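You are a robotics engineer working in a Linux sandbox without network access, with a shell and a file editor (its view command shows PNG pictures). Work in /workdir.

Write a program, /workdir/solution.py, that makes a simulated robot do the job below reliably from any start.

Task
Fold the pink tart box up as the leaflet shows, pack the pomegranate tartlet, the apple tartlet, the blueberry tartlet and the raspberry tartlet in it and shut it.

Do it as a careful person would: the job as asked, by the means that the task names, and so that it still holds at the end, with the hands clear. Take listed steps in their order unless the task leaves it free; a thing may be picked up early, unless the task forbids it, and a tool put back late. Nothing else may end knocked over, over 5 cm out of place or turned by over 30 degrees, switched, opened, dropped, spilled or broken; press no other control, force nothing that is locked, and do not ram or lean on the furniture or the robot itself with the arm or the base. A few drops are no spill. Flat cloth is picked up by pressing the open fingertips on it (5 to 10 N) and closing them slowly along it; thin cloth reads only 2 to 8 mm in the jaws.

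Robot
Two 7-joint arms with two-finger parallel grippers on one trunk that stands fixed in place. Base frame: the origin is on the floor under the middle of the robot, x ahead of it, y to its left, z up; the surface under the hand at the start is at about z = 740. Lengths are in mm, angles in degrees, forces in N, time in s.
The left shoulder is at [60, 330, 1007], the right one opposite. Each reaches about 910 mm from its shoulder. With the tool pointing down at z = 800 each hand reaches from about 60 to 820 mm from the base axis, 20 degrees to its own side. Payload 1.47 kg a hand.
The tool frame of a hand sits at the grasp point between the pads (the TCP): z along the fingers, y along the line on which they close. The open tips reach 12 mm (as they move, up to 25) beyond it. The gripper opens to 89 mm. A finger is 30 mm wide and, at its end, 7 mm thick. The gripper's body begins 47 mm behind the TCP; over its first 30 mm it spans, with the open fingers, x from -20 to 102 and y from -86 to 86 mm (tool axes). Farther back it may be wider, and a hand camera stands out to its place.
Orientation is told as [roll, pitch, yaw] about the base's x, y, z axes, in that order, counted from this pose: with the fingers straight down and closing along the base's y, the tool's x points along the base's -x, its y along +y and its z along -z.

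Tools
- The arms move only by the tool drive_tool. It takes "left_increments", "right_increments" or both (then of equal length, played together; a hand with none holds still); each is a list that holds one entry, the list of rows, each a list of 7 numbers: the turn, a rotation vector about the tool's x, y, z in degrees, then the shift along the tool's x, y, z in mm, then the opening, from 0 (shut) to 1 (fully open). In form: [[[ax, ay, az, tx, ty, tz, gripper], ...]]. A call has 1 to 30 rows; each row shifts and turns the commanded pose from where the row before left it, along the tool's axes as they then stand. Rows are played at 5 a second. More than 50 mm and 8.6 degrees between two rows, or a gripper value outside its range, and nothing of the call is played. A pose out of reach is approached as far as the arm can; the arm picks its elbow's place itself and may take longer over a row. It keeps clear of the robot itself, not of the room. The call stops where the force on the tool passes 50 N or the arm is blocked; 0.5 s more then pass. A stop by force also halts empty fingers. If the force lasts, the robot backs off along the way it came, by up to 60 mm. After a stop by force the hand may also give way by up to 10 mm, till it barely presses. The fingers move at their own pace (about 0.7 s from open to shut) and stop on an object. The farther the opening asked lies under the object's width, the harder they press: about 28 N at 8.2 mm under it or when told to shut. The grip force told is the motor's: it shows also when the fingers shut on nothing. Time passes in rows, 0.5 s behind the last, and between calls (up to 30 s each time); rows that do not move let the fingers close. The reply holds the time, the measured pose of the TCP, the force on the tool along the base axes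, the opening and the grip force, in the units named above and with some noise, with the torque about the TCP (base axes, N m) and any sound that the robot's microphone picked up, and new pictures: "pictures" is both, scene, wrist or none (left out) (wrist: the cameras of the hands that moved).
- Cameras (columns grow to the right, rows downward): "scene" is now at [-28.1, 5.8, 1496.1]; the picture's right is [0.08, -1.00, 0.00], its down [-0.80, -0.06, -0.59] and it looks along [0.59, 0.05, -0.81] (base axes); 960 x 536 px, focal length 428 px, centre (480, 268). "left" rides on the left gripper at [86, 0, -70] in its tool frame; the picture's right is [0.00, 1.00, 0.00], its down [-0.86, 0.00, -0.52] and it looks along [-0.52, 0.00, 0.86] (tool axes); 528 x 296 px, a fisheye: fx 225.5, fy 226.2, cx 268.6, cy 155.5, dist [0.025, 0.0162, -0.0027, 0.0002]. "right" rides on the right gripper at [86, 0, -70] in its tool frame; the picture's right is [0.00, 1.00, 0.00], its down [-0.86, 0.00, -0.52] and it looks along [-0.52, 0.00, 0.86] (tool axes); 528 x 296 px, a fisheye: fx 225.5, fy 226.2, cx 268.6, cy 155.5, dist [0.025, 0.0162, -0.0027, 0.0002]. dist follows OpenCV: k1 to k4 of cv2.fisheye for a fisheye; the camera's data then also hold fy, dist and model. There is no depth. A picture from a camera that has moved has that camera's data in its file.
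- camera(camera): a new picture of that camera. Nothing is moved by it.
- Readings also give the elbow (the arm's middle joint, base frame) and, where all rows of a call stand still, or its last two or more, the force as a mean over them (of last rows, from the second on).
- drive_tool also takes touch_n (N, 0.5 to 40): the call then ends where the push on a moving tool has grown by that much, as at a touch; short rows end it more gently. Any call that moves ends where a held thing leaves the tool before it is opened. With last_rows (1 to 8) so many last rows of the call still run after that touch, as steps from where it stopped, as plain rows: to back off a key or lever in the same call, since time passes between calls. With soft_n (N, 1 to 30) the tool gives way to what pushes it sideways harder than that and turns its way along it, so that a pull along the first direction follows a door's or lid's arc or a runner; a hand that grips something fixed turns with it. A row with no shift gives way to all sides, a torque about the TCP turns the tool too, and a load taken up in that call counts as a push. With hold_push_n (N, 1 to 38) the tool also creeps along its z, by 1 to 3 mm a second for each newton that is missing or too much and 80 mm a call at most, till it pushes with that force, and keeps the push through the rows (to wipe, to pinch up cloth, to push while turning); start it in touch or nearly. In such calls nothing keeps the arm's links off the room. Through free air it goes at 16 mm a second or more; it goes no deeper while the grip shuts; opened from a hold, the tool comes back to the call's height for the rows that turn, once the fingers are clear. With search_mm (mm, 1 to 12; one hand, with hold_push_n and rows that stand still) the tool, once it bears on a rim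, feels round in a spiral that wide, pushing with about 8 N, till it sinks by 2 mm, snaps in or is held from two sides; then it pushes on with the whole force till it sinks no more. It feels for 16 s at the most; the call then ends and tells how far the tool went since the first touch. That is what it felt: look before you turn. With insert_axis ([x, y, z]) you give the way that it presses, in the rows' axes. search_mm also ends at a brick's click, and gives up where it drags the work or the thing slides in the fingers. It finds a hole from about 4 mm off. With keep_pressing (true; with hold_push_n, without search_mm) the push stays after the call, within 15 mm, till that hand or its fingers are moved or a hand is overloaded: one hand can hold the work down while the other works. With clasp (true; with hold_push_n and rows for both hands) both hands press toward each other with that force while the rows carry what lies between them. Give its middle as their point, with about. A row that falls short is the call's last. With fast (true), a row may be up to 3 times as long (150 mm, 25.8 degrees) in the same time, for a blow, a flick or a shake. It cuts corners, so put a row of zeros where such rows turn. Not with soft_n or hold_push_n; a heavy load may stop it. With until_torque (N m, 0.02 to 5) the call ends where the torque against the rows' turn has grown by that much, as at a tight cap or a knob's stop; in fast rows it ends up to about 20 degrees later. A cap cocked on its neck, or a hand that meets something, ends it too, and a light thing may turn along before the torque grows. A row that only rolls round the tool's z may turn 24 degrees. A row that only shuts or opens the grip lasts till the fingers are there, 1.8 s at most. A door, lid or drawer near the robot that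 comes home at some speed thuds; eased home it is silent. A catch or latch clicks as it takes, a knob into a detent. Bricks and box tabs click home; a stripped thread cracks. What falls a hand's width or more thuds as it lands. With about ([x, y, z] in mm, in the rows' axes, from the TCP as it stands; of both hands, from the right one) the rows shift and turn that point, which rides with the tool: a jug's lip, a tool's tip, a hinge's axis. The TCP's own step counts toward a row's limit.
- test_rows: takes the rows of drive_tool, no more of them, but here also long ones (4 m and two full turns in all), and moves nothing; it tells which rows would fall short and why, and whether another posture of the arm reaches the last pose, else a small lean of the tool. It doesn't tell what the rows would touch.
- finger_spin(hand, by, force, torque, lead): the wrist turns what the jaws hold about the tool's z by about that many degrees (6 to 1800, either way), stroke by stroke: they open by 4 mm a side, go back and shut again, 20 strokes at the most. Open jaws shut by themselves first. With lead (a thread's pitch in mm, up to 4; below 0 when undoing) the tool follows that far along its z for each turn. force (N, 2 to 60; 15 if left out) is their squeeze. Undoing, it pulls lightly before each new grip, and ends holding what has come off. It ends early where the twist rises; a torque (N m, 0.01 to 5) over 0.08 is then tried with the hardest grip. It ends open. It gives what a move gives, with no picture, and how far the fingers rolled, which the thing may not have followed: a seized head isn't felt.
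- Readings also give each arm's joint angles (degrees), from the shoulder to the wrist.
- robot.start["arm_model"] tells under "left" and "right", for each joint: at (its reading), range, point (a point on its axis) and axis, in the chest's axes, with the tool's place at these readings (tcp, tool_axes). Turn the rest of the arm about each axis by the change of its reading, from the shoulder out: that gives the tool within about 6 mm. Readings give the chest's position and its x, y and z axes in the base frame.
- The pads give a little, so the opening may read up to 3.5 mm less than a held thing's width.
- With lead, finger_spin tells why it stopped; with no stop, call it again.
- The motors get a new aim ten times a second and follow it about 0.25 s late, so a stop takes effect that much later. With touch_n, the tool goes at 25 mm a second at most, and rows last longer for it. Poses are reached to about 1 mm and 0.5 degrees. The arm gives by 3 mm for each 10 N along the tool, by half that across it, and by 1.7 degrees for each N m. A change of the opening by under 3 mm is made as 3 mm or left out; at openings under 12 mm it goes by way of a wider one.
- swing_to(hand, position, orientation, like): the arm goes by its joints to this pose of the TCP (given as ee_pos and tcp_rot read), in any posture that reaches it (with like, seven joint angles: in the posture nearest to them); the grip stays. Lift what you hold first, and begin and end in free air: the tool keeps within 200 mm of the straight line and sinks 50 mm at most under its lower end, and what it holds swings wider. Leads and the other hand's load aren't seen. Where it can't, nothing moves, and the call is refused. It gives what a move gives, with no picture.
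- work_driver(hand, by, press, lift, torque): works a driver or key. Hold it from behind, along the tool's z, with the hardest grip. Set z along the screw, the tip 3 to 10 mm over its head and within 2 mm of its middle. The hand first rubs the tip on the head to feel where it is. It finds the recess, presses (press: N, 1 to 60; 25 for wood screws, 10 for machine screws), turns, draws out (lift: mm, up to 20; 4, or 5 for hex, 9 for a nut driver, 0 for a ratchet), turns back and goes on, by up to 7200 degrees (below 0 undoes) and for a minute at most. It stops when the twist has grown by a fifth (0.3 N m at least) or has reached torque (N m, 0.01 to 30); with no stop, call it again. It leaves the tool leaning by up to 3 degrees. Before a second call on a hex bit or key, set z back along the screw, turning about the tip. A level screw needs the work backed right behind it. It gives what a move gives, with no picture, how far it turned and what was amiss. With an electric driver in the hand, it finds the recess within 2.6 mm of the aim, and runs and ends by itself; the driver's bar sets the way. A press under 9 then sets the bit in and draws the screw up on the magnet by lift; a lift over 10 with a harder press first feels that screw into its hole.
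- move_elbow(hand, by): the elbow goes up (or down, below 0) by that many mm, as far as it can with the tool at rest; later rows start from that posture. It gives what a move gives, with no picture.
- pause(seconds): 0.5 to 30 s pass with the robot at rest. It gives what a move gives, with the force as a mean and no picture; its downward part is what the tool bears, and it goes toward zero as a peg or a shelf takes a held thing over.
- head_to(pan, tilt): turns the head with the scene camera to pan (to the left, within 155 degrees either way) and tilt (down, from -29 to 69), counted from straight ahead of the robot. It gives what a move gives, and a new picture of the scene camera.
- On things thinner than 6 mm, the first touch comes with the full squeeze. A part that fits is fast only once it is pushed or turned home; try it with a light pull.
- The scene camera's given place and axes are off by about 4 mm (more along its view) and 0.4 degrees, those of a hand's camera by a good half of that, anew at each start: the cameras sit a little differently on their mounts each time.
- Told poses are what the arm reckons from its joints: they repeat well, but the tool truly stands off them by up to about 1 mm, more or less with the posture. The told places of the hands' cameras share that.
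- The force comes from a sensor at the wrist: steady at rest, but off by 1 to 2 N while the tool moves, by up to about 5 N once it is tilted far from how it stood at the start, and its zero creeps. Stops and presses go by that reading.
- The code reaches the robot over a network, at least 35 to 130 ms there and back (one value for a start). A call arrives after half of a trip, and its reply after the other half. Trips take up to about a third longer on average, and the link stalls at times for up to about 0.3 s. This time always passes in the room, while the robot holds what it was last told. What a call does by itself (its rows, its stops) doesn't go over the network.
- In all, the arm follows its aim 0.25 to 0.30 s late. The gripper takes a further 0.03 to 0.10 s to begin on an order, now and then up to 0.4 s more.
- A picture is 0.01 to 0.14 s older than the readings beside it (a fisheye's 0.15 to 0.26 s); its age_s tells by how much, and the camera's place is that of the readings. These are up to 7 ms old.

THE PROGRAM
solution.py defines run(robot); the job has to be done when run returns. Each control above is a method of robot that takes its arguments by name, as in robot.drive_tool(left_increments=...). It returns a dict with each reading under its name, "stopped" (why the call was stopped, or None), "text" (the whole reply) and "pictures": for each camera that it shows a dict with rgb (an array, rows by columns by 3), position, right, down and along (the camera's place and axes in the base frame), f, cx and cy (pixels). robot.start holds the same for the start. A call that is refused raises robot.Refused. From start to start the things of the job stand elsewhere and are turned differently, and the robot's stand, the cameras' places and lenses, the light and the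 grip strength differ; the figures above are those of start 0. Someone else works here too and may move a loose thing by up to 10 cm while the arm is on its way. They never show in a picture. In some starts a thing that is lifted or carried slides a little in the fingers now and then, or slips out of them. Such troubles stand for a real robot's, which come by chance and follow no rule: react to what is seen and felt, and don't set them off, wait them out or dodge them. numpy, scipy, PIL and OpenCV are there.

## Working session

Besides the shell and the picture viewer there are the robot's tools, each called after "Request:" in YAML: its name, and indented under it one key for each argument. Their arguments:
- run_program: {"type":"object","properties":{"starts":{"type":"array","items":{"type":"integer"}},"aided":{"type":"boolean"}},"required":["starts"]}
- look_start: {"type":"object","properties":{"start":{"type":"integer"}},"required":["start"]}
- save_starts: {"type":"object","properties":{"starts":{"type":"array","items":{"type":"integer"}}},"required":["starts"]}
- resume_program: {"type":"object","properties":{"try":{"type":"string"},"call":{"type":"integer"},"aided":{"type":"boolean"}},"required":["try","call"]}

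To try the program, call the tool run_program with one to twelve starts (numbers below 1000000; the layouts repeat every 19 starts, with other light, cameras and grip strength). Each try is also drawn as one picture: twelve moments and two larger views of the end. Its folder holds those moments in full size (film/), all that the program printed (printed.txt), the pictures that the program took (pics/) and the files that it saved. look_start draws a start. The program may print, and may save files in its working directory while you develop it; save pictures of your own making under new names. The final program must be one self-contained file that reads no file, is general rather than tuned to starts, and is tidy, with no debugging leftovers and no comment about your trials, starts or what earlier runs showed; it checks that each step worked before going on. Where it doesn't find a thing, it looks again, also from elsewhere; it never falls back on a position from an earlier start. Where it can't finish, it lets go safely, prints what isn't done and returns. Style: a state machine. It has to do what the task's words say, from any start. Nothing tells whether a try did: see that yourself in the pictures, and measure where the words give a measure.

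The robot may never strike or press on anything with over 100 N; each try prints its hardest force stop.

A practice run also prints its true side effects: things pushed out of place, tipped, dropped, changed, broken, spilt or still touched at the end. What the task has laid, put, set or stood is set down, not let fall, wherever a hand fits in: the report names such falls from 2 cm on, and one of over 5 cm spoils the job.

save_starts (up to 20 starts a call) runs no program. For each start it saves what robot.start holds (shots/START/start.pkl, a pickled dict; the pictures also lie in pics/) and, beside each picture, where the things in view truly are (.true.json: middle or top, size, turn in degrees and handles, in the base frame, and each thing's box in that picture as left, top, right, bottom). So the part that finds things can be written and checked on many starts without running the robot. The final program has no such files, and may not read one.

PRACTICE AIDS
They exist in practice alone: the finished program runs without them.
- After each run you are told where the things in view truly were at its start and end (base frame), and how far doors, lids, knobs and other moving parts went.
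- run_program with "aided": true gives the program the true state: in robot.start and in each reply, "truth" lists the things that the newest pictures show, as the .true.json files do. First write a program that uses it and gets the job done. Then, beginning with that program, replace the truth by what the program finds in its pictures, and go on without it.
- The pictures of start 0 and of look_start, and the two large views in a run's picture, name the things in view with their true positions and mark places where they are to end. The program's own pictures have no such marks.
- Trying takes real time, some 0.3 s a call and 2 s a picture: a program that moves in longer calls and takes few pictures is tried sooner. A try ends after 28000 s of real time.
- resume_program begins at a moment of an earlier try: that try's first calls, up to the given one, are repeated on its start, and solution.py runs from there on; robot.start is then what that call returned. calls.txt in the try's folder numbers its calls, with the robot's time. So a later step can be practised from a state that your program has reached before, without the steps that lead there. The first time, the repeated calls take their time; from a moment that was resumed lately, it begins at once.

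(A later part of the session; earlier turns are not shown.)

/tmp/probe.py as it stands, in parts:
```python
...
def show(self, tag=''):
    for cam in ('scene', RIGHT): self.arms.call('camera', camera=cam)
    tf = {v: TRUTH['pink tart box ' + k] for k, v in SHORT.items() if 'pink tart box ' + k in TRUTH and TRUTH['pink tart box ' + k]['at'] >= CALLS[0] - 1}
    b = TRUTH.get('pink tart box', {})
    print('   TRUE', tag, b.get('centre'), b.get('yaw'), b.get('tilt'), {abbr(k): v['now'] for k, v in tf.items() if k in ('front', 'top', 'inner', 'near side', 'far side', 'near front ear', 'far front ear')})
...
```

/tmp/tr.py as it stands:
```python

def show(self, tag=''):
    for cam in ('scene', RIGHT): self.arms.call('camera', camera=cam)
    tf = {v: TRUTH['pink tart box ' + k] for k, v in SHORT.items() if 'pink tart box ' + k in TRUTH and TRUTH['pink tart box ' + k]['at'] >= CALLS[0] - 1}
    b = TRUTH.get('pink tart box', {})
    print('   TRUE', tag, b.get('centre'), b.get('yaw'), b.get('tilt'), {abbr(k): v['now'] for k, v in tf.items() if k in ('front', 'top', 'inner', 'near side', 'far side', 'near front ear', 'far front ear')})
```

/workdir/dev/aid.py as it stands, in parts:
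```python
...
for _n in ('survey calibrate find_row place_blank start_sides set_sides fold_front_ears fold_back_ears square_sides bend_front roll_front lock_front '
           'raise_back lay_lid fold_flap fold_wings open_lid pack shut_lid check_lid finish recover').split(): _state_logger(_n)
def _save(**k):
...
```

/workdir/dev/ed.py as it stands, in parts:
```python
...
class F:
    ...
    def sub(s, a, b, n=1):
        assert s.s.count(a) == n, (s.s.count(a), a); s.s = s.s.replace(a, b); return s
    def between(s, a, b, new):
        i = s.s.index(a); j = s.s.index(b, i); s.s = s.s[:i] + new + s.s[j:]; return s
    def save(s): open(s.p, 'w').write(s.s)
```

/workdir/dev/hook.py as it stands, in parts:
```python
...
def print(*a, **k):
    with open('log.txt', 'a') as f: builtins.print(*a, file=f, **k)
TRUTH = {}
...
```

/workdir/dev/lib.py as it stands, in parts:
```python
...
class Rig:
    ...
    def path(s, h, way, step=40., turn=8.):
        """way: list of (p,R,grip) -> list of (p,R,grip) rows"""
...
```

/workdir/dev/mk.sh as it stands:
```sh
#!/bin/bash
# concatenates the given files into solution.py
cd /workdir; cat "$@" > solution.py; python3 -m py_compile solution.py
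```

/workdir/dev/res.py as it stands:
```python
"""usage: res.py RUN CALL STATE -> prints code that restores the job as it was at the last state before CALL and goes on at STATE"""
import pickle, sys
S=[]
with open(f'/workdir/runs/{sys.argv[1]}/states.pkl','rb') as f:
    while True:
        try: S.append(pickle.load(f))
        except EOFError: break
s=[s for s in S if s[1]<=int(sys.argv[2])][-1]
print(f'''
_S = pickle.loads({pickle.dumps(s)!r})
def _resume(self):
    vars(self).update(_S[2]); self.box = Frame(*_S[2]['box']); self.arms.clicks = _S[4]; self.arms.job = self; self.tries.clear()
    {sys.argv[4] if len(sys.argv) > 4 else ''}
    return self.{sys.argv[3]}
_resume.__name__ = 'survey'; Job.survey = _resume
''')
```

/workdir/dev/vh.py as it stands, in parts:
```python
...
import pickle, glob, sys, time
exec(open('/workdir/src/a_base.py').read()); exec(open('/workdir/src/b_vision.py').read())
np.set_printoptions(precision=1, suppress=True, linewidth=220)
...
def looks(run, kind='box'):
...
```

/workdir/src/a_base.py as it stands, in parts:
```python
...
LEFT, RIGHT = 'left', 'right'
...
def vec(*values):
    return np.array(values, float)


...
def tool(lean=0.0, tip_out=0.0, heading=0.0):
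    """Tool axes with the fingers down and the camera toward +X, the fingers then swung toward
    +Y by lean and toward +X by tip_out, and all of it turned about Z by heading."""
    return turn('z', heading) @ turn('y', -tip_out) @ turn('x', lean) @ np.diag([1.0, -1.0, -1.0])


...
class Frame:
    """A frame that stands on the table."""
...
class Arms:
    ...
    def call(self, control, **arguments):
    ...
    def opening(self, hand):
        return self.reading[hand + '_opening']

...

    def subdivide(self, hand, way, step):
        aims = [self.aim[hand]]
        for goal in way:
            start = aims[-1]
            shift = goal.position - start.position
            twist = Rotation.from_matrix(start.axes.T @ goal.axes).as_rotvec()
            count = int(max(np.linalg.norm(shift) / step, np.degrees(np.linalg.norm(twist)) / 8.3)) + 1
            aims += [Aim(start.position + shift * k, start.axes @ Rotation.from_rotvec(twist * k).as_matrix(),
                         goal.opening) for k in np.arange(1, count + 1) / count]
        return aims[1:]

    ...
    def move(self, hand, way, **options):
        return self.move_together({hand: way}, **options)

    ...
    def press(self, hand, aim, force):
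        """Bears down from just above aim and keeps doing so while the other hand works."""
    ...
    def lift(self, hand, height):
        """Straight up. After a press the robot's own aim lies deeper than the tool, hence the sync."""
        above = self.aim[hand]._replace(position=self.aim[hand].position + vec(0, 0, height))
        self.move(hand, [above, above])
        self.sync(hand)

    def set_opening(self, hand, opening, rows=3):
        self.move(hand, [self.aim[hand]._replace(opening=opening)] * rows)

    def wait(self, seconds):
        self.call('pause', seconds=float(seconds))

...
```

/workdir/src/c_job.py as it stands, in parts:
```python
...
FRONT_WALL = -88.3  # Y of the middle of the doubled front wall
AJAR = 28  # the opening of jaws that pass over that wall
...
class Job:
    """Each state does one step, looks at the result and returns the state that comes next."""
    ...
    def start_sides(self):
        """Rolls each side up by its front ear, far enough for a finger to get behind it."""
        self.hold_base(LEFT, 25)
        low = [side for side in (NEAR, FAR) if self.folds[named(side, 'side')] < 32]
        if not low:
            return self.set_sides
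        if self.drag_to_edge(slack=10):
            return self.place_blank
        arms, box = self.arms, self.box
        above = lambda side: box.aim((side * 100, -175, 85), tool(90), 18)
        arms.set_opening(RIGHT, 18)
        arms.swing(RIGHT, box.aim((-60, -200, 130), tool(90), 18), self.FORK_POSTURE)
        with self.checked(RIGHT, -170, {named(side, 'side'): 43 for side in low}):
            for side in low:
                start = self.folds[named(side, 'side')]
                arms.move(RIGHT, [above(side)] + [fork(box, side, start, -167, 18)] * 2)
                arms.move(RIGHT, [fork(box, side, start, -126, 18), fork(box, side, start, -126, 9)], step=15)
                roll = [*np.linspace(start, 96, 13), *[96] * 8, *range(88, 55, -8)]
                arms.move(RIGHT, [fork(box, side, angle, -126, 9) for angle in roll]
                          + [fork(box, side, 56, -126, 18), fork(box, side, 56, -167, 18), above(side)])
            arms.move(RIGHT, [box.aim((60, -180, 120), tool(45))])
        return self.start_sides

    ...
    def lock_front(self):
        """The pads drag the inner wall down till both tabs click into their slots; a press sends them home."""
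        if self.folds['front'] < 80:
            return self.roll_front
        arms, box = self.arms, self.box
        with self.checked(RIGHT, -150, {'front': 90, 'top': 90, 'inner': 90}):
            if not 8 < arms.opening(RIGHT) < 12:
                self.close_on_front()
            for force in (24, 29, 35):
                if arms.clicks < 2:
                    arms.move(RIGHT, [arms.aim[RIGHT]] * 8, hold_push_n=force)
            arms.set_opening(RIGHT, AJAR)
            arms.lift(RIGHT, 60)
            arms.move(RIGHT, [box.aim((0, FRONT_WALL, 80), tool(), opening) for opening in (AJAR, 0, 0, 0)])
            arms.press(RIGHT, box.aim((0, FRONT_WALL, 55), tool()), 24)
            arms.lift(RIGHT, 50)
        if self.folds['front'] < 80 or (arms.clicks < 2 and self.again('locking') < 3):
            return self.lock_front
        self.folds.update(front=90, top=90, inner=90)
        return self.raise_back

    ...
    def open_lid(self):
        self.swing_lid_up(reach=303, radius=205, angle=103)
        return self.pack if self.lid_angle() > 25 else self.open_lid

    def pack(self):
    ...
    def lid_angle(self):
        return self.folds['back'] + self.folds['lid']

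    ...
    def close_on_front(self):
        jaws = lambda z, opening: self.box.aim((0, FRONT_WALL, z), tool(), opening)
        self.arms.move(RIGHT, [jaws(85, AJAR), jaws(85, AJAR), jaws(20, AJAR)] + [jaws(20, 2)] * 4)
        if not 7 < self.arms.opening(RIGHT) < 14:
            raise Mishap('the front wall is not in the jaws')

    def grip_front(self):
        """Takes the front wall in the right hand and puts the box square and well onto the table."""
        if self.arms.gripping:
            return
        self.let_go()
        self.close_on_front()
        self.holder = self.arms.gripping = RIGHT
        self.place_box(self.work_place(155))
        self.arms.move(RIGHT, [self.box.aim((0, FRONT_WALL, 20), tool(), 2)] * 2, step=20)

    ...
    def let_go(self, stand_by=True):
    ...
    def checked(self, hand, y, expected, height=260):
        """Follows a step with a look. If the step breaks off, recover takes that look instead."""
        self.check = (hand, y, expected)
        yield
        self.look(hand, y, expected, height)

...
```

Request:
resume_program:
  try: "042_start199"
  call: 163
  aided: true

```text
start 199: the program ran to its end; ended at 363 s after 26 calls; force stops 0; side effects: tart box is still touched; picture: runs/045_start199/film.png
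truly, at the start (base frame, mm): pink tart box middle [436.0, 30.0, 741.0], turned -11.0 degrees; pomegranate tartlet middle [655.0, 122.0, 761.0], turned -93.0 degrees; pink tart box inside top [436.0, 32.0, 743.0], turned -11.0 degrees; apple tartlet middle [650.0, 30.0, 761.0], turned -53.0 degrees; blueberry tartlet middle [646.0, -62.0, 761.0], turned -13.0 degrees; raspberry tartlet middle [641.0, -154.0, 761.0], turned 27.0 degrees; pink tart box lid middle [480.0, 255.0, 741.0], turned to 0.0 degrees (shut 90.0, open 0.0); pink tart box back wall middle [459.0, 145.0, 741.0], turned to -0.0 degrees (shut 90.0, open 0.0); pink tart box right lid wing middle [581.0, 239.0, 741.0], turned to 0.0 degrees (shut 90.0, open 0.0); lolly stick middle [520.0, 410.0, 795.0], turned -90.0 degrees; pink tart box right back ear middle [569.0, 123.0, 741.0], turned to 0.0 degrees (shut 90.0, open 0.0); lolly stick middle [570.0, 410.0, 795.0], turned -90.0 degrees; pink tart box left lid wing middle [381.0, 278.0, 741.0], turned to 0.0 degrees (shut 90.0, open 0.0); pink tart box inner wall middle [402.0, -141.0, 741.0], turned to 0.0 degrees (shut 90.0, open 0.0); pink tart box left back ear middle [349.0, 166.0, 741.0], turned to 0.0 degrees (shut 90.0, open 0.0); pink tart box lid flap middle [501.0, 361.0, 741.0], turned to 0.0 degrees (shut 90.0, open 0.0)
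truly, at the end (base frame, mm): pink tart box middle [435.0, -188.0, 741.0], turned 0.0 degrees; pink tart box inside top [435.0, -186.0, 743.0], turned 0.0 degrees; apple tartlet middle [650.0, 30.0, 761.0], turned -53.0 degrees; raspberry tartlet middle [641.0, -154.0, 761.0], turned 27.0 degrees; pink tart box back wall middle [435.0, -70.0, 741.0], turned to 0.0 degrees (shut 90.0, open 0.0); pink tart box wall top middle [435.0, -276.0, 792.0], turned to 91.6 degrees (shut 90.0, open 0.0); pink tart box right back ear middle [493.0, -98.0, 767.0], turned to 87.6 degrees (shut 90.0, open 0.0); pink tart box left back ear middle [377.0, -97.0, 767.0], turned to 84.7 degrees (shut 90.0, open 0.0); pink tart box front wall middle [435.0, -280.0, 767.0], turned to 89.4 degrees (shut 90.0, open 0.0); pink tart box inner wall middle [435.0, -272.0, 767.0], turned to 87.6 degrees (shut 90.0, open 0.0); pink tart box left side middle [349.0, -187.0, 767.0], turned to 90.3 degrees (shut 90.0, open 0.0); pink tart box right side middle [521.0, -188.0, 767.0], turned to 90.0 degrees (shut 90.0, open 0.0); pink tart box right front ear middle [492.0, -276.0, 767.0], turned to 89.6 degrees (shut 90.0, open 0.0); pink tart box lid middle [436.0, 42.0, 741.0], turned to -0.0 degrees (shut 90.0, open 0.0); pink tart box left lid wing middle [334.0, 45.0, 742.0], turned to 0.0 degrees (shut 90.0, open 0.0); pink tart box right lid wing middle [538.0, 45.0, 742.0], turned to 0.0 degrees (shut 90.0, open 0.0)
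truly, parts that move: pink tart box lid turns from 90 (shut) to 0 (open) degrees: 0 at the start, -0.1 to 0 on the way, -0 at the end; pink tart box back wall turns from 90 (shut) to 0 (open) degrees: -0 at the start, -0 to 0.5 on the way, 0 at the end; pink tart box right lid wing turns from 90 (shut) to 0 (open) degrees: 0 at the start, 0 to 0 on the way, 0 at the end; pink tart box right back ear turns from 90 (shut) to 0 (open) degrees: 0 at the start, 0 to 87.6 on the way, 87.6 at the end; pink tart box left lid wing turns from 90 (shut) to 0 (open) degrees: 0 at the start, 0 to 0 on the way, 0 at the end; pink tart box inner wall turns from 90 (shut) to 0 (open) degrees: 0 at the start, 0 to 119.5 on the way, 87.6 at the end; pink tart box left back ear turns from 90 (shut) to 0 (open) degrees: 0 at the start, 0 to 84.7 on the way, 84.7 at the end; pink tart box lid flap turns from 90 (shut) to 0 (open) degrees: 0 at the start, 0 to 0 on the way, 0 at the end
```

```bash
cd /workdir; cat $(ls -d runs/* | tail -1)/log.txt | cut -c1-500
```

```text
start {'left_ft_force': [0.1, -1.6, 26.4], 'right_ee_pos': [433.8, -276.4, 783.8], 'right_tcp_rot': [-0.2, -0.4, 179.8], 'right_ft_force': [-13.8, 2.3, 28.8], 'right_mean force': [-13.61, 2.51, 28.39], 'right_moment': [0.0, 0.22, -0.01], 'right_opening': 9.3, 'right_finger_force': 22.0, 'right_joint angles': [66.1, 7.9, -56.4, 147.2, 14.1, 29.5, -2.2], 'right_elbow': [128.0, -285.0, 1293.0], "right joints allow a turn about the tool's z of": [210.0, -180.0]} []
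   TRUE start [435.0, -188.0, 741.0] 0.0 0 {'front': 90.0, 'top': 69.2, 'inner': 110.9, 'NS': 90.3, 'FS': 90.0, 'FFE': 89.6}
  #3 t348 drive R [  2.1 -88.8  14.9] F[-11.9   2.1  31.7] o9.3/22.4 e1291
   TRUE 35 [435.0, -188.0, 741.0] 0.0 0 {'front': 89.8, 'top': 74.8, 'inner': 105.5, 'NS': 90.3, 'FS': 90.0, 'FFE': 89.6}
  #6 t350 drive R [  1.9 -88.6  15. ] F[ 0.  -0.2  0.3] o28.4/0.1 e1292
   TRUE open [435.0, -188.0, 741.0] 0.0 0 {'front': 89.7, 'top': 73.7, 'inner': 105.1, 'NS': 90.3, 'FS': 90.0, 'FFE': 89.6}
  #9 t352 drive R [  0.9 -90.   65.3] F[-0.1 -0.1  0.3] o28.4/0.0 e1301
  #10 t354 drive R [  0.  -88.2  80.1] F[-0.1 -0.1  0.1] o0.0/20.3 e1300
   TRUE above [435.0, -188.0, 741.0] 0.0 0 {'front': 89.7, 'top': 73.7, 'inner': 105.1, 'NS': 90.3, 'FS': 90.0, 'FFE': 89.6}
  #13 t355 drive R [ -0.4 -88.2  57.7] F[ 0.2 -0.1  0.2] o0.0/20.1 e1301
  #14 t357 drive R [ -0.2 -86.6  53.9] F[-5.1  0.6 25.8] o0.0/22.1 e1301 j[68, -4, -60, 147, -6, 35, 14] heard: click, click
   TRUE press 24 [435.0, -188.0, 741.0] 0.0 0 {'front': 90.4, 'top': 85.8, 'inner': 94.7, 'NS': 90.3, 'FS': 90.0, 'FFE': 89.9}
  #17 t358 drive R [ -4.5 -89.3  94.2] F[-0.2  0.2  0.2] o0.0/20.1 e1298
   TRUE lifted [435.0, -188.0, 741.0] 0.0 0 {'front': 89.5, 'top': 84.4, 'inner': 94.8, 'NS': 90.3, 'FS': 90.0, 'FFE': 89.6}
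  #20 t359 drive R [  0.3 -88.5  58.1] F[-0.3 -0.4  0.3] o0.0/20.1 e1301
  #21 t362 drive R [ -0.6 -87.   53. ] F[-13.    0.1  40.9] o0.0/21.5 e1301
   TRUE press 36 [435.0, -188.0, 741.0] 0.0 0 {'front': 90.5, 'top': 93.2, 'inner': 87.3, 'NS': 90.3, 'FS': 90.0, 'FFE': 90.0}
  #24 t363 drive R [ -5.  -88.4  88.6] F[-0.1 -0.   0.3] o0.0/20.6 e1299
   TRUE lifted [435.0, -188.0, 741.0] 0.0 0 {'front': 89.4, 'top': 91.6, 'inner': 87.6, 'NS': 90.3, 'FS': 90.0, 'FFE': 89.6}
END {'NW': 0.0, 'FW': 0.0, 'lid': -0.0, 'back': 0.0, 'front': 89.4, 'top': 91.6, 'inner': 87.6, 'NS': 90.3, 'FS': 90.0, 'NBE': 84.7, 'FBE': 87.6, 'FFE': 89.6}
```

```bash
cd /workdir; cat > /tmp/top.py <<'E'
import pickle,glob,sys
def load(p):
    S=[]
    with open(p,'rb') as f:
        while True:
            try: S.append(pickle.load(f))
            except EOFError: return S
for d in sorted(glob.glob('runs/03[356]_*')):
    try: L=load(d+'/looks.pkl'); S=load(d+'/states.pkl')
    except Exception as e: continue
    out=[]
    for l in L:
        if l['kind']!='box': continue
        f=l['folds']; t=f.get('top', 179.3-f['inner'] if 'inner' in f else None)
        st=[s[0] for s in S if s[1]<l['call']][-1]
        if t is not None and f.get('front',90)>80 and t>55: out.append(f"{st[:1]+st.split('_')[-1][:2]}{t:.0f}")
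    print(d[5:],*out[:22])
E
python3 /tmp/top.py; grep -n "camera\|pause" runs/042_start199/calls.txt | sed -n '24,60p' | cut -d: -f2 | tr '\n' ';'
```

```text
033_start135 lfr89 rba89 lli89 ffl88 fwi87 fwi87 oli87 sli86
033_start136 lfr88 rba88 lli88 ffl88 fwi87 fwi87 oli87 sli87 ffi86
033_start137 lfr88 rba89 lli89 ffl88 fwi87 fwi86 oli87 sli86
033_start138 lfr85 rba85 lli85 ffl85 fwi85 fwi85 oli85 rre85 sli85
033_start139 lfr87 rba87 lli87 ffl86 fwi86 fwi86 oli86 rre86 rre86 rre86 rre86 rre86 rre86 rre86 rre86 rre86 rre86 rre86 rre86 rre86 rre86 rre86
033_start140 lfr91 rba91 lli91 ffl90 fwi89 fwi88 oli88 sli88 ffi87
033_start141 lfr95 rba94 lli94 ffl93 fwi92 fwi91 oli91 sli90
033_start142 lfr94 rba94 lli94 ffl93 fwi91 fwi90 oli91 sli89
033_start144 lfr90 rba90 lli90 ffl89 fwi88 fwi88 oli88 rre87 rre87 rre87 rre87 rre87 rre87 rre87 rre87 rre87 rre87 rre87 rre87 rre87 rre87 rre87
033_start145 lfr89 rba89 lli89 ffl88 fwi88 fwi87 oli87 sli87 ffi87
033_start146 lfr90 rba90 lli90 ffl89 fwi88 fwi86 oli86 sli85
033_start147 lfr89 rba90 lli90 ffl88 fwi88 fwi87 oli87 sli86
035_start171 lfr89 rba89 lli89 ffl88 fwi87 fwi86 oli87 ppa86 rre86 ppa86 ppa86 rre86 ppa86 sli86
035_start172 lfr94 rba94 lli94 ffl93 fwi92 fwi90 oli91 ppa90 rre90 ppa90 ppa90 ppa90 sli90 sli90 rre89 sli89 rre89 sli89 rre89 sli89 rre89 sli89
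035_start173 lfr92 rba92 lli92 ffl91 fwi90 fwi89 oli89 ppa88 rre88 rre88 rre88 rre88 rre88 rre88 rre88 rre88 rre88 rre88 rre88 rre88 rre88 rre88
035_start175 lfr87 rre87 rba88 lli88 ffl87 fwi87 fwi87 oli87 ppa86 rre86 rre86 rre86 rre86 rre86 rre86 rre86 rre86 rre86 rre86 rre86 rre86 rre86
035_start176
035_start177
035_start181 lfr92 rba92 lli92 ffl90 rre89 fwi89 fwi88 oli88 ppa88 rre88 ppa88 ppa88 ppa88 sli88
035_start182 lfr86 rba87 lli87 ffl86 fwi86 fwi85 oli85 ppa85 rre85 ppa85 ppa85 ppa85 sli85
035_start186 lfr88 rba88 lli88 ffl87 fwi86 fwi86 oli86 rre85 rre85 ppa85 ppa85 ppa85 ppa85 sli85
035_start187 rre78 lfr89 rba89 lli89 ffl88 fwi88 fwi88 oli88 ppa87 rre87 rre87 rre87 rre87 rre87 rre87 rre87 rre87 rre87 rre87 rre87 rre87 rre87
035_start188 lfr92 rba92 lli92 ffl90 fwi89 fwi88 oli89 ppa88 ppa88 rre88 ppa88 ppa88 sli88 ffi88
035_start189 lfr89 rba89 lli89 ffl88 fwi87 fwi86 oli87
036_start171 lfr92 rba92 lli92 ffl91 fwi90 fwi89 oli89 ppa88 ppa88 ppa88 ppa88 sli88 sli88 sli87
036_start172 lfr91 rba91 lli91 ffl90 fwi90 fwi89 oli90 ppa89 ppa89 ppa89 ppa89 sli89 sli89 rre89 sli89 rre89 sli89 sli88 rre88 sli88 rre88 sli88
036_start176 lfr93 rba94 lli94 ffl92 fwi91 fwi90 oli90 ppa89 ppa89 ppa89 ppa89 sli89
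036_start177 lfr94 rba94 lli94 rre92 ffl91 ffl90 fwi89 fwi88 oli88 ppa87 ppa87 ppa87 ppa87 sli87
036_start186 lfr90 rba90 lli90 ffl88 fwi88 fwi87 oli87 ppa86 ppa86 ppa86 ppa86 sli86 rre86 sli86
036_start189 lfr90 rba90 lli90 ffl89 fwi88 fwi88 oli88 rre87 ppa87 ppa87 ppa87 ppa87 rre87 sli87 ffi87
108 238.3 s camera;113 246.4 s camera;118 252.9 s camera;122 265.6 s camera;126 278.7 s camera;152 322.8 s camera;173 360.0 s camera;188 390.8 s camera;191 399.0 s camera;209 430.8 s camera;230 472.2 s camera;250 510.6 s camera;261 538.4 s camera;268 547.9 s camera;270 549.9 s camera;278 564.1 s camera;283 571.1 s camera;287 580.1 s camera;289 582.1 s camera;297 596.4 s camera;302 603.4 s camera;305 607.2 s camera;307 609.1 s camera;315 622.4 s camera;320 631.0 s camera;323 635.0 s camera;325 636.9 s camera;333 649.5 s camera;338 656.6 s camera;340 658.9 s camera;349 691.6 s pause;354 700.5 s camera;
```

```bash
cd /workdir; python3 dev/res.py 043_start199 137 probe "self.arms.clicks = 0" > /tmp/probe.py; cat /tmp/tr.py >> /tmp/probe.py; cat >> /tmp/probe.py <<'E'
def probe(self):
    arms = self.arms
    self.box = box = Frame(434, -187.5, -0.5)
    arms.aim[RIGHT] = arms.aim[RIGHT]._replace(opening=2.0)
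    for force in (24, 29, 35, 35):
        if arms.clicks < 2:
            aim = arms.aim[RIGHT]
            side = vec(*arms.reading['right_ft_force']) * (1, 1, 0)
            aim = aim._replace(position=aim.position + np.clip(side / 2.5, -4, 4))
            arms.move(RIGHT, [aim] * 8, hold_push_n=force)
            show(self, force)
    arms.set_opening(RIGHT, AJAR); show(self, 'open')
    raise SystemExit
Job.probe = probe
E
dev/mk.sh src/*.py dev/hook.py dev/aid.py /tmp/probe.py
```

```text
(no output)
```

Request:
resume_program:
  try: "042_start199"
  call: 141
  aided: true

```text
start 199: the program ran to its end; ended at 317 s after 15 calls; force stops 0; side effects: tart box is still touched; picture: runs/046_start199/film.png
truly, at the start (base frame, mm): pink tart box middle [436.0, 30.0, 741.0], turned -11.0 degrees; pomegranate tartlet middle [655.0, 122.0, 761.0], turned -93.0 degrees; pink tart box inside top [436.0, 32.0, 743.0], turned -11.0 degrees; apple tartlet middle [650.0, 30.0, 761.0], turned -53.0 degrees; blueberry tartlet middle [646.0, -62.0, 761.0], turned -13.0 degrees; raspberry tartlet middle [641.0, -154.0, 761.0], turned 27.0 degrees; pink tart box lid middle [480.0, 255.0, 741.0], turned to 0.0 degrees (shut 90.0, open 0.0); pink tart box back wall middle [459.0, 145.0, 741.0], turned to -0.0 degrees (shut 90.0, open 0.0); pink tart box right lid wing middle [581.0, 239.0, 741.0], turned to 0.0 degrees (shut 90.0, open 0.0); lolly stick middle [520.0, 410.0, 795.0], turned -90.0 degrees; pink tart box right back ear middle [569.0, 123.0, 741.0], turned to 0.0 degrees (shut 90.0, open 0.0); lolly stick middle [570.0, 410.0, 795.0], turned -90.0 degrees; pink tart box left lid wing middle [381.0, 278.0, 741.0], turned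 to 0.0 degrees (shut 90.0, open 0.0); pink tart box inner wall middle [402.0, -141.0, 741.0], turned to 0.0 degrees (shut 90.0, open 0.0); pink tart box left back ear middle [349.0, 166.0, 741.0], turned to 0.0 degrees (shut 90.0, open 0.0); pink tart box lid flap middle [501.0, 361.0, 741.0], turned to 0.0 degrees (shut 90.0, open 0.0)
truly, at the end (base frame, mm): pink tart box middle [435.0, -188.0, 741.0], turned 0.0 degrees; pink tart box inside top [435.0, -186.0, 743.0], turned 0.0 degrees; apple tartlet middle [650.0, 30.0, 761.0], turned -53.0 degrees; raspberry tartlet middle [641.0, -154.0, 761.0], turned 27.0 degrees; pink tart box wall top middle [434.0, -276.0, 793.0], turned to 78.4 degrees (shut 90.0, open 0.0); pink tart box inner wall middle [434.0, -272.0, 769.0], turned to 100.6 degrees (shut 90.0, open 0.0); pink tart box front wall middle [434.0, -279.0, 767.0], turned to 89.6 degrees (shut 90.0, open 0.0); pink tart box right front ear middle [492.0, -276.0, 767.0], turned to 89.6 degrees (shut 90.0, open 0.0); pink tart box back wall middle [435.0, -70.0, 742.0], turned to 0.0 degrees (shut 90.0, open 0.0); pink tart box right back ear middle [493.0, -98.0, 767.0], turned to 87.6 degrees (shut 90.0, open 0.0); pink tart box left back ear middle [377.0, -97.0, 767.0], turned to 84.7 degrees (shut 90.0, open 0.0); pink tart box left side middle [348.0, -187.0, 767.0], turned to 90.1 degrees (shut 90.0, open 0.0); pink tart box right side middle [521.0, -188.0, 767.0], turned to 89.8 degrees (shut 90.0, open 0.0); pink tart box lid middle [435.0, 42.0, 742.0], turned to -0.0 degrees (shut 90.0, open 0.0); pink tart box left lid wing middle [333.0, 45.0, 742.0], turned to 0.0 degrees (shut 90.0, open 0.0); pink tart box right lid wing middle [537.0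, 45.0, 742.0], turned to 0.0 degrees (shut 90.0, open 0.0)
truly, parts that move: pink tart box lid turns from 90 (shut) to 0 (open) degrees: 0 at the start, -0.1 to 0 on the way, -0 at the end; pink tart box back wall turns from 90 (shut) to 0 (open) degrees: -0 at the start, -0 to 0.1 on the way, 0 at the end; pink tart box right lid wing turns from 90 (shut) to 0 (open) degrees: 0 at the start, 0 to 0 on the way, 0 at the end; pink tart box right back ear turns from 90 (shut) to 0 (open) degrees: 0 at the start, 0 to 87.6 on the way, 87.6 at the end; pink tart box left lid wing turns from 90 (shut) to 0 (open) degrees: 0 at the start, 0 to 0 on the way, 0 at the end; pink tart box inner wall turns from 90 (shut) to 0 (open) degrees: 0 at the start, 0 to 118.6 on the way, 100.6 at the end; pink tart box left back ear turns from 90 (shut) to 0 (open) degrees: 0 at the start, 0 to 84.7 on the way, 84.7 at the end; pink tart box lid flap turns from 90 (shut) to 0 (open) degrees: 0 at the start, 0 to 0 on the way, 0 at the end
```

```bash
cd /workdir; cat $(ls -d runs/* | tail -1)/log.txt | cut -c1-300
```

```text
  #1 t308 drive R [ -0.7 -88.7  22.1] F[-9.9 -3.1 23.9] o9.3/21.6 e1296
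   TRUE 24 [434.0, -188.0, 741.0] 0.0 0 {'front': 90.4, 'top': 61.5, 'inner': 118.1, 'NS': 90.1, 'FS': 89.8, 'FFE': 90.0}
  #4 t310 drive R [ -0.3 -88.6  21.4] F[-5.8 -1.9 28.5] o9.3/21.3 e1297
   TRUE 29 [434.0, -188.0, 741.0] 0.0 0 {'front': 90.3, 'top': 64.2, 'inner': 115.6, 'NS': 90.1, 'FS': 89.8, 'FFE': 89.8}
  #7 t312 drive R [  0.2 -88.6  19.1] F[-5.8 -2.1 34.1] o9.3/23.1 e1296
   TRUE 35 [435.0, -188.0, 741.0] 0.0 0 {'front': 90.1, 'top': 76.8, 'inner': 103.6, 'NS': 90.1, 'FS': 89.8, 'FFE': 89.7}
  #10 t314 drive R [  0.3 -88.7  17.2] F[-2.  -1.1 34.4] o9.6/22.5 e1296 j[21, 4, -12, 149, 1, 26, 8] heard: click, click
   TRUE 35 [435.0, -188.0, 741.0] 0.0 0 {'front': 90.0, 'top': 79.9, 'inner': 100.6, 'NS': 90.1, 'FS': 89.8, 'FFE': 89.6}
  #13 t317 drive R [  0.8 -88.6  17.4] F[ 0.1 -0.1  0.1] o28.4/0.1 e1296
   TRUE open [435.0, -188.0, 741.0] 0.0 0 {'front': 89.6, 'top': 78.4, 'inner': 100.6, 'NS': 90.1, 'FS': 89.8, 'FFE': 89.6}
END {'NW': 0.0, 'FW': 0.0, 'lid': -0.0, 'back': 0.0, 'front': 89.6, 'top': 78.4, 'inner': 100.6, 'NS': 90.1, 'FS': 89.8, 'NBE': 84.7, 'FBE': 87.6, 'FFE': 89.6}
```

```bash
cd /workdir; for s in 202 203; do cat runs/042_start$s/printed.txt; done; python3 -c "
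import cv2,numpy as np,glob
T=[]
for d in sorted(glob.glob('runs/042_*')):
    i=cv2.imread(d+'/film.png')[620:980,:640]
    f=sorted(glob.glob(d+'/film/*.png'))[-1]; j=cv2.imread(f)
    hsv=cv2.cvtColor(j,cv2.COLOR_BGR2HSV)
    g=cv2.imread(sorted(glob.glob(d+'/pics/*scene.png'))[-1])
    r=g.astype(int); m=((r[...,2]-r[...,1]>25)&(r[...,0]>r[...,1]-8)).astype(np.uint8); m[:250]=0; m[:,:380]=0
    n,l,st,c=cv2.connectedComponentsWithStats(m); k=1+np.argmax(st[1:,4]); x,y=c[k].astype(int)
    t=cv2.resize(g[max(y-95,0):y+55,x-100:x+100],(460,345),interpolation=cv2.INTER_CUBIC)
    cv2.putText(t,d[-3:],(5,25),0,0.9,(0,255,255),2); T.append(t)
cv2.imwrite('/tmp/v.png',np.vstack([np.hstack(T[i:i+4]) for i in (0,4,8)]))"
```

```text
pack: stopped in row 3 (right hand): the held thing left the tool; the commanded pose is now the measured one
pack: stopped in row 2 (right hand): the held thing left the tool; the commanded pose is now the measured one
The box is folded, packed and shut.
pack: stopped in row 6 (right hand): the held thing left the tool; the commanded pose is now the measured one
The box is folded, packed and shut.
```

View /tmp/v.png

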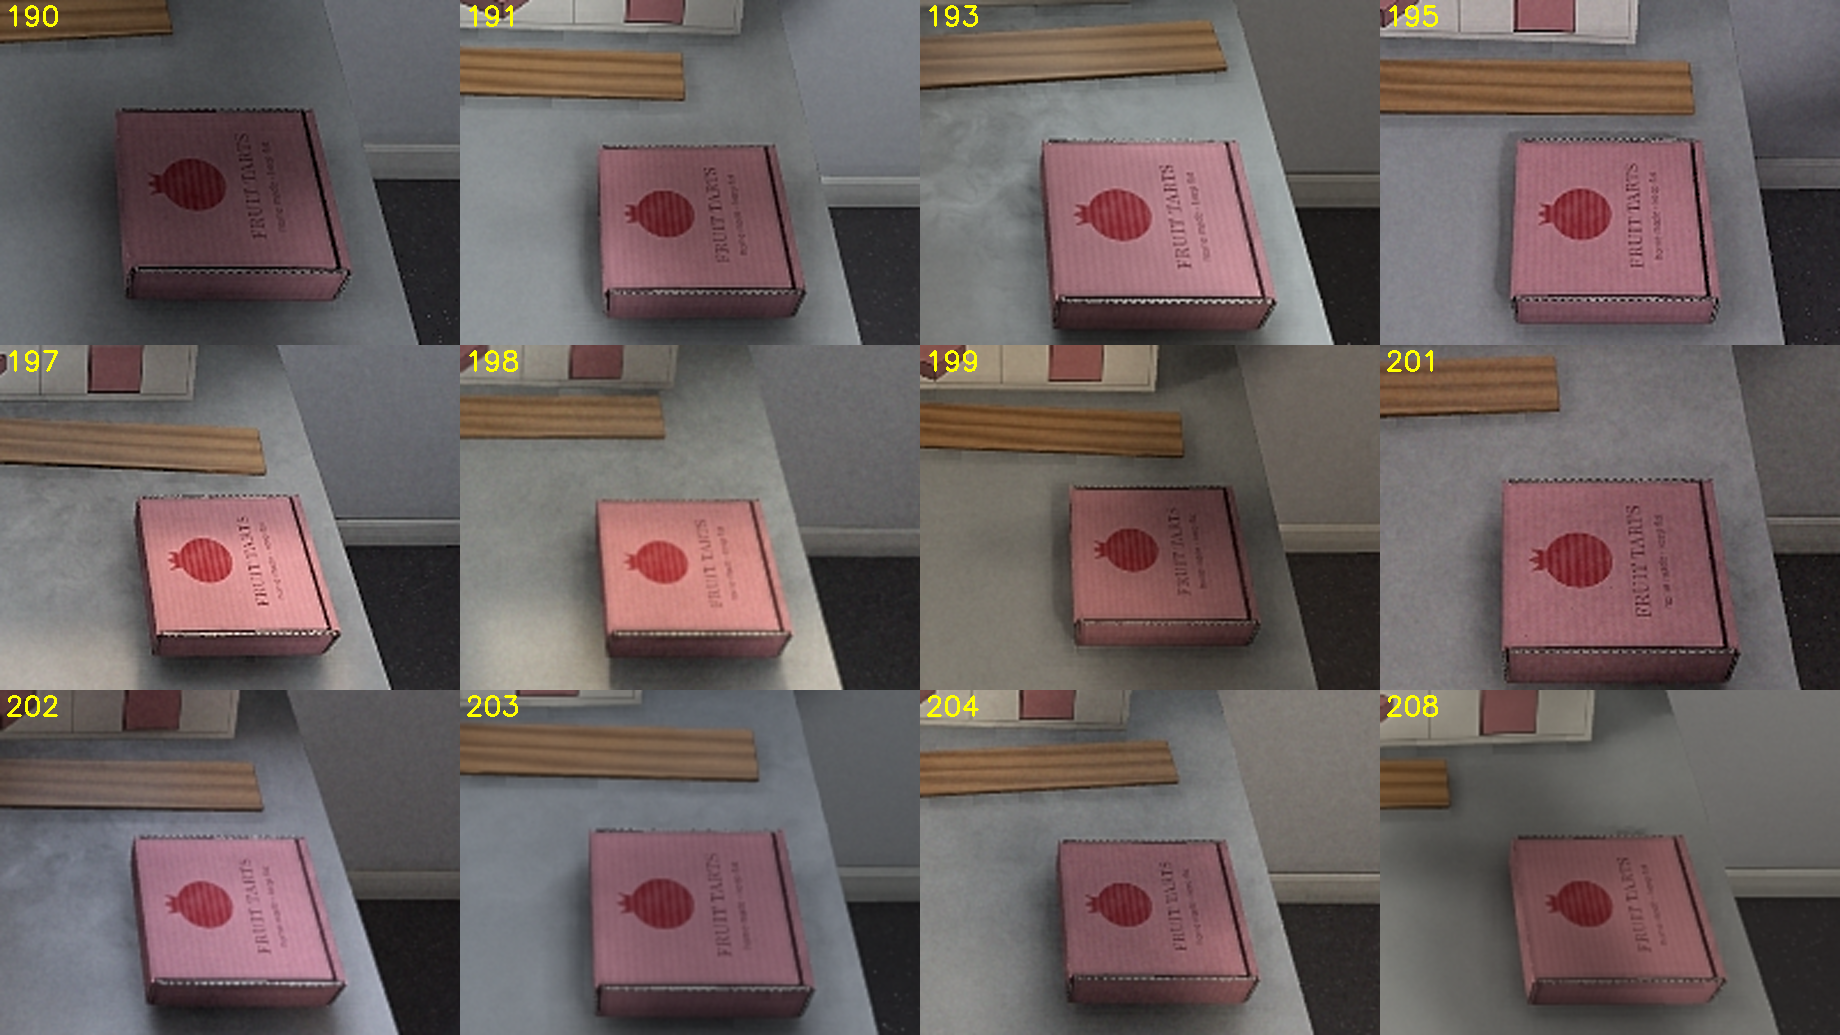

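```bash
cd /workdir
for s in 202 203; do python3 - <<E
L=[l.split() for l in open('runs/042_start$s/calls.txt')]
t=0;o=[]
for l in L:
    d=float(l[1])-t;t=float(l[1])
    if t>500: o.append(f"{l[0]}:{l[3][:3] if l[3]!='drive_tool' else ''}{d:.1f}")
print(*o)
E
done; cat dev/ed.py; cat dev/mock.sh
```

```text
236:5.6 237:1.1 238:cam0.0 239:1.5 240:2.1 241:1.4 242:2.4 243:cam0.1 244:1.3 245:2.8 246:cam0.1 247:1.8 248:cam0.1 249:1.1 250:2.5 251:1.4 252:2.3 253:0.8 254:1.0 255:1.6 256:1.2 257:1.1 258:1.6 259:2.6 260:cam0.1 261:2.6 262:cam0.1 263:1.9 264:cam0.1 265:1.9 266:cam0.1 267:1.1 268:2.4 269:1.4 270:1.7 271:1.6 272:4.7 273:1.1 274:cam0.1 275:1.4 276:1.8 277:1.4 278:2.2 279:cam0.1 280:1.3 281:2.4 282:cam0.1 283:1.9 284:cam0.0 285:1.1 286:2.5 287:1.4 288:1.6 289:0.8 290:0.7 291:1.5 292:1.3 293:1.0 294:1.6 295:2.3 296:cam0.1 297:2.6 298:cam0.0 299:1.8 300:cam0.0 301:1.9 302:cam0.1 303:1.1 304:2.4 305:1.4 306:1.9 307:0.8 308:1.6 309:3.9 310:1.0 311:cam0.1 312:3.2 313:1.8 314:1.6 315:2.5 316:cam0.0 317:1.3 318:2.5 319:cam0.0 320:1.9 321:cam0.1 322:1.1 323:2.4 324:1.4 325:1.9 326:0.8 327:1.6 328:3.2 329:1.2 330:cam0.1 331:1.5 332:2.1 333:1.4 334:2.2 335:cam0.1 336:2.3 337:cam0.1 338:3.3 339:2.3 340:4.9 341:6.1 342:4.0 343:2.0 344:2.4 345:2.2 346:pau5.6 347:1.8 348:3.6 349:1.8 350:1.7 351:cam0.0
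238:5.0 239:1.1 240:cam0.0 241:1.5 242:2.0 243:1.4 244:2.2 245:cam0.1 246:1.3 247:3.2 248:3.6 249:cam0.1 250:1.9 251:cam0.0 252:1.3 253:2.4 254:1.4 255:1.8 256:1.6 257:4.5 258:1.0 259:cam0.0 260:1.4 261:1.8 262:1.4 263:2.2 264:cam0.1 265:1.3 266:2.6 267:cam0.0 268:1.9 269:cam0.1 270:1.1 271:2.4 272:1.4 273:1.6 274:0.8 275:1.6 276:4.2 277:1.0 278:cam0.1 279:3.1 280:2.0 281:1.4 282:2.2 283:cam0.0 284:1.4 285:2.6 286:cam0.0 287:1.9 288:cam0.1 289:1.1 290:2.4 291:1.4 292:1.6 293:1.6 294:3.4 295:1.0 296:cam0.1 297:1.4 298:1.9 299:1.1 300:1.4 301:1.2 302:1.2 303:1.6 304:2.2 305:mov1.3 306:cam0.0 307:2.8 308:cam0.1 309:1.9 310:cam0.0 311:3.2 312:2.8 313:cam0.0 314:2.5 315:2.4 316:cam0.0 317:3.9 318:1.6 319:4.9 320:6.0 321:4.0 322:2.0 323:2.4 324:2.2 325:pau5.6 326:1.8 327:3.2 328:1.8 329:2.2 330:cam0.0
"""tiny editing helpers"""
class F:
    def __init__(s, p): s.p = '/workdir/' + p; s.s = open(s.p).read()
    def sub(s, a, b, n=1):
        assert s.s.count(a) == n, (s.s.count(a), a); s.s = s.s.replace(a, b); return s
    def between(s, a, b, new):
        i = s.s.index(a); j = s.s.index(b, i); s.s = s.s[:i] + new + s.s[j:]; return s
    def save(s): open(s.p, 'w').write(s.s)
#!/bin/bash
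cd /workdir; mkdir -p /tmp/mock; cat src/*.py dev/hook.py dev/aid.py dev/mockaid.py > /tmp/mock/solution.py
for l in ${@:-$(seq 0 18)}; do OMP_NUM_THREADS=1 python3 dev/mock.py $l > /tmp/mock/out 2>&1 || { tail -4 /tmp/mock/out; exit; }
sed 's/The box is folded, packed and shut.//' /tmp/mock/out | tr -d "'" | sed 's/start_sidesR: \[0.0, [0-9., ]*\]//' | cut -c1-240; done
```

```bash
cd /workdir; python3 - <<'E'
import sys; sys.path.insert(0,'dev')
from ed import F
F('src/a_base.py').sub('''    def subdivide(self''','''    def yielding(self, hand):
        """The aim at which the sideways force on a hand that holds something fixed is taken off it."""
        give = np.clip(vec(*self.reading[hand + '_ft_force'][:2], 0) / 2.5, -4, 4)
        return self.aim[hand]._replace(position=self.aim[hand].position + give)

    def subdivide(self''').save()
f=F('src/c_job.py')
f.sub('''        arms, box = self.arms, self.box
        self.check = (RIGHT, -170, {'front': 55, 'top': 57, 'inner': 40})
''','''        arms, box = self.arms, self.box
        arms.clicks = 0
        self.check = (RIGHT, -170, {'front': 55, 'top': 57, 'inner': 40})
''')
f.between('''        """The pads drag the inner wall down till both''','''        if self.folds['front'] < 80 or (arms.clicks''','''        """The pads drag the inner wall down till both tabs click into their slots; a press sends them home.
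        Sideways force would use up the pads' friction, so the hand yields to it."""
        if self.folds['front'] < 80:
            return self.roll_front
        arms = self.arms
        with self.checked(RIGHT, -150, {'front': 90, 'top': 90, 'inner': 90}):
            if not 8 < arms.opening(RIGHT) < 12:
                self.close_on_front()
            for force in (24, 29, 35, 35, 38):
                if arms.clicks < 2:
                    arms.move(RIGHT, [arms.yielding(RIGHT)] * 8, hold_push_n=force)
            arms.set_opening(RIGHT, AJAR)
            arms.lift(RIGHT, 60)
            self.press_front()
''')
f.sub('''        return self.pack if self.lid_angle() > 25 else self.open_lid
''','''        return self.seat_tabs if self.lid_angle() > 25 else self.open_lid

    def seat_tabs(self):
        """Tipping the box by its front wall has worked the tabs partly out of their slots."""
        self.let_go(stand_by=False)
        with self.checked(LEFT, 300, {}, height=390):
            self.press_front()
        return self.pack
''')
f.sub('''    def grip_front(self):''','''    def press_front(self):
        """Bears down on the top of the front wall with the right hand's shut fingers."""
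        arms, box = self.arms, self.box
        arms.move(RIGHT, [box.aim((0, FRONT_WALL, 80), tool(), opening) for opening in (AJAR, 0, 0, 0)])
        arms.press(RIGHT, box.aim((0, FRONT_WALL, 55), tool()), 30)
        arms.lift(RIGHT, 50)

    def grip_front(self):''')
f.save()
E
sed -i "s/fold_wings open_lid pack/fold_wings open_lid seat_tabs pack/" dev/hook.py dev/aid.py; grep -c seat_tabs dev/aid.py
cat > /tmp/probe.py <<'E'

def probe(self):
    arms = self.arms
    print('start', arms.reading['text'][:260], {k: arms.reading[k] for k in ('right_ee_pos', 'right_ft_force', 'right_opening', 'right_finger_force')})
    for i in range(2):
        arms.call('camera', camera=RIGHT)
        print({k: (v['centre'], v.get('tilt')) for k, v in TRUTH.items() if 'tartlet' in k})
        arms.wait(1)
    raise SystemExit
probe.__name__ = 'survey'; Job.survey = probe
E
dev/mk.sh src/*.py dev/hook.py dev/aid.py /tmp/probe.py
```

```text
1
```

Request:
resume_program:
  try: "042_start202"
  call: 253
  aided: true

```text
start 202: the program ran to its end; ended at 531 s after 4 calls; force stops 0; side effects: tart apple is still touched; picture: runs/047_start202/film.png
truly, at the start (base frame, mm): pink tart box middle [364.0, -140.0, 741.0], turned 0.0 degrees; pomegranate tartlet middle [599.0, 0.0, 761.0], turned -91.0 degrees; pink tart box inside top [364.0, -138.0, 743.0], turned 0.0 degrees; apple tartlet middle [598.0, -92.0, 761.0], turned -51.0 degrees; blueberry tartlet middle [596.0, -184.0, 761.0], turned -11.0 degrees; raspberry tartlet middle [595.0, -276.0, 761.0], turned 29.0 degrees; pink tart box right lid wing middle [465.0, 93.0, 741.0], turned to 0.0 degrees (shut 90.0, open 0.0); pink tart box right back ear middle [475.0, -23.0, 741.0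], turned to 0.0 degrees (shut 90.0, open 0.0); pink tart box inner wall middle [364.0, -315.0, 741.0], turned to 0.0 degrees (shut 90.0, open 0.0); pink tart box right front ear middle [476.0, -257.0, 741.0], turned to -0.0 degrees (shut 90.0, open 0.0); pink tart box wall top middle [364.0, -286.0, 741.0], turned to -0.0 degrees (shut 90.0, open 0.0); pink tart box lid middle [363.0, 89.0, 741.0], turned to 0.0 degrees (shut 90.0, open 0.0); pink tart box back wall middle [363.0, -23.0, 741.0], turned to -0.0 degrees (shut 90.0, open 0.0); pink tart box front wall middle [364.0, -257.0, 741.0], turned to -0.0 degrees (shut 90.0, open 0.0); pink tart box right side middle [476.0, -140.0, 741.0], turned to 0.0 degrees (shut 90.0, open 0.0); pink tart box lid flap middle [363.0, 197.0, 741.0], turned to 0.0 degrees (shut 90.0, open 0.0)
truly, at the end (base frame, mm): pink tart box middle [396.0, -245.0, 741.0], turned 0.0 degrees; pomegranate tartlet middle [362.0, -211.0, 756.0], turned -167.0 degrees; pink tart box inside top [396.0, -243.0, 743.0], turned 0.0 degrees; apple tartlet middle [599.0, -92.0, 761.0], turned -53.0 degrees; blueberry tartlet middle [596.0, -184.0, 761.0], turned -11.0 degrees; raspberry tartlet middle [595.0, -276.0, 761.0], turned 29.0 degrees; tart board middle [597.0, -138.0, 744.0], turned -91.0 degrees; pink tart box right lid wing middle [478.0, -53.0, 842.0], turned to 92.2 degrees (shut 90.0, open 0.0); pink tart box right back ear middle [454.0, -156.0, 767.0], turned to 87.0 degrees (shut 90.0, open 0.0); leaflet middle [770.0, -96.0, 873.0], turned -90.0 degrees; pink tart box right side middle [482.0, -246.0, 767.0], turned to 90.0 degrees (shut 90.0, open 0.0); pink tart box back wall middle [396.0, -133.0, 756.0], turned to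 35.6 degrees (shut 90.0, open 0.0); pink tart box lid middle [397.0, -43.0, 824.0], turned to 1.8 degrees (shut 90.0, open 0.0); lolly stick middle [470.0, 355.0, 795.0], turned -90.0 degrees; lolly stick middle [520.0, 355.0, 795.0], turned -90.0 degrees; lolly stick middle [470.0, 310.0, 795.0], turned -90.0 degrees
truly, parts that move: pink tart box right lid wing turns from 90 (shut) to 0 (open) degrees: 0 at the start, 0 to 141.6 on the way, 92.2 at the end; pink tart box right back ear turns from 90 (shut) to 0 (open) degrees: 0 at the start, -52.7 to 158.9 on the way, 87 at the end; pink tart box inner wall turns from 90 (shut) to 0 (open) degrees: 0 at the start, 0 to 110.3 on the way, 91.6 at the end; pink tart box right front ear turns from 90 (shut) to 0 (open) degrees: -0 at the start, -52.7 to 157.9 on the way, 89.6 at the end; pink tart box wall top turns from 90 (shut) to 0 (open) degrees: -0 at the start, -0 to 97.9 on the way, 87.6 at the end; pink tart box lid turns from 90 (shut) to 0 (open) degrees: 0 at the start, -2.8 to 15.2 on the way, 1.8 at the end; pink tart box back wall turns from 90 (shut) to 0 (open) degrees: -0 at the start, -0 to 35.6 on the way, 35.6 at the end; pink tart box front wall turns from 90 (shut) to 0 (open) degrees: -0 at the start, -0 to 90.5 on the way, 89.4 at the end
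```

```bash
cd /workdir; cat $(ls -d runs/* | tail -1)/log.txt | cut -c1-500
```

```text
start clock: 527.4
left_ee_pos: [469.3, 400.0, 1024.0]
left_tcp_rot: [0.0, 0.1, 180.0]
left_ft_force: [0.2, 0.6, 0.2]
left_moment: [-0.07, 0.03, -0.01]
left_opening: 0.0
left_finger_force: 17.0
left_joint angles: [39.0, -17.4, -43.0, 120.2, -12.3, 73.0, 0.9]
left_el {'right_ee_pos': [595.5, -93.2, 778.2], 'right_ft_force': [0.1, 0.4, -0.6], 'right_opening': 48.0, 'right_finger_force': 4.0}
{'pomegranate tartlet': ([362.0, -211.0, 756.0], 0), 'apple tartlet': ([598.0, -92.0, 762.0], 0), 'blueberry tartlet': ([596.0, -184.0, 761.0], 0), 'raspberry tartlet': ([595.0, -276.0, 761.0], 0)}
  #2 t529 pause
{'pomegranate tartlet': ([362.0, -211.0, 756.0], 0), 'apple tartlet': ([599.0, -92.0, 761.0], 0), 'blueberry tartlet': ([596.0, -184.0, 761.0], 0), 'raspberry tartlet': ([595.0, -276.0, 761.0], 0)}
  #4 t531 pause
END {'FW': 92.2, 'lid': 1.8, 'back': 35.6, 'FS': 90.0, 'FBE': 87.0}
```

```bash
cd /workdir; sed -i "s/arms.reading\['text'\]\[:260\]/[l for l in arms.reading['text'].splitlines() if not l.startswith(_STD)]/" /tmp/probe.py; dev/mk.sh src/*.py dev/hook.py dev/aid.py /tmp/probe.py
```

```text
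(no output)
```

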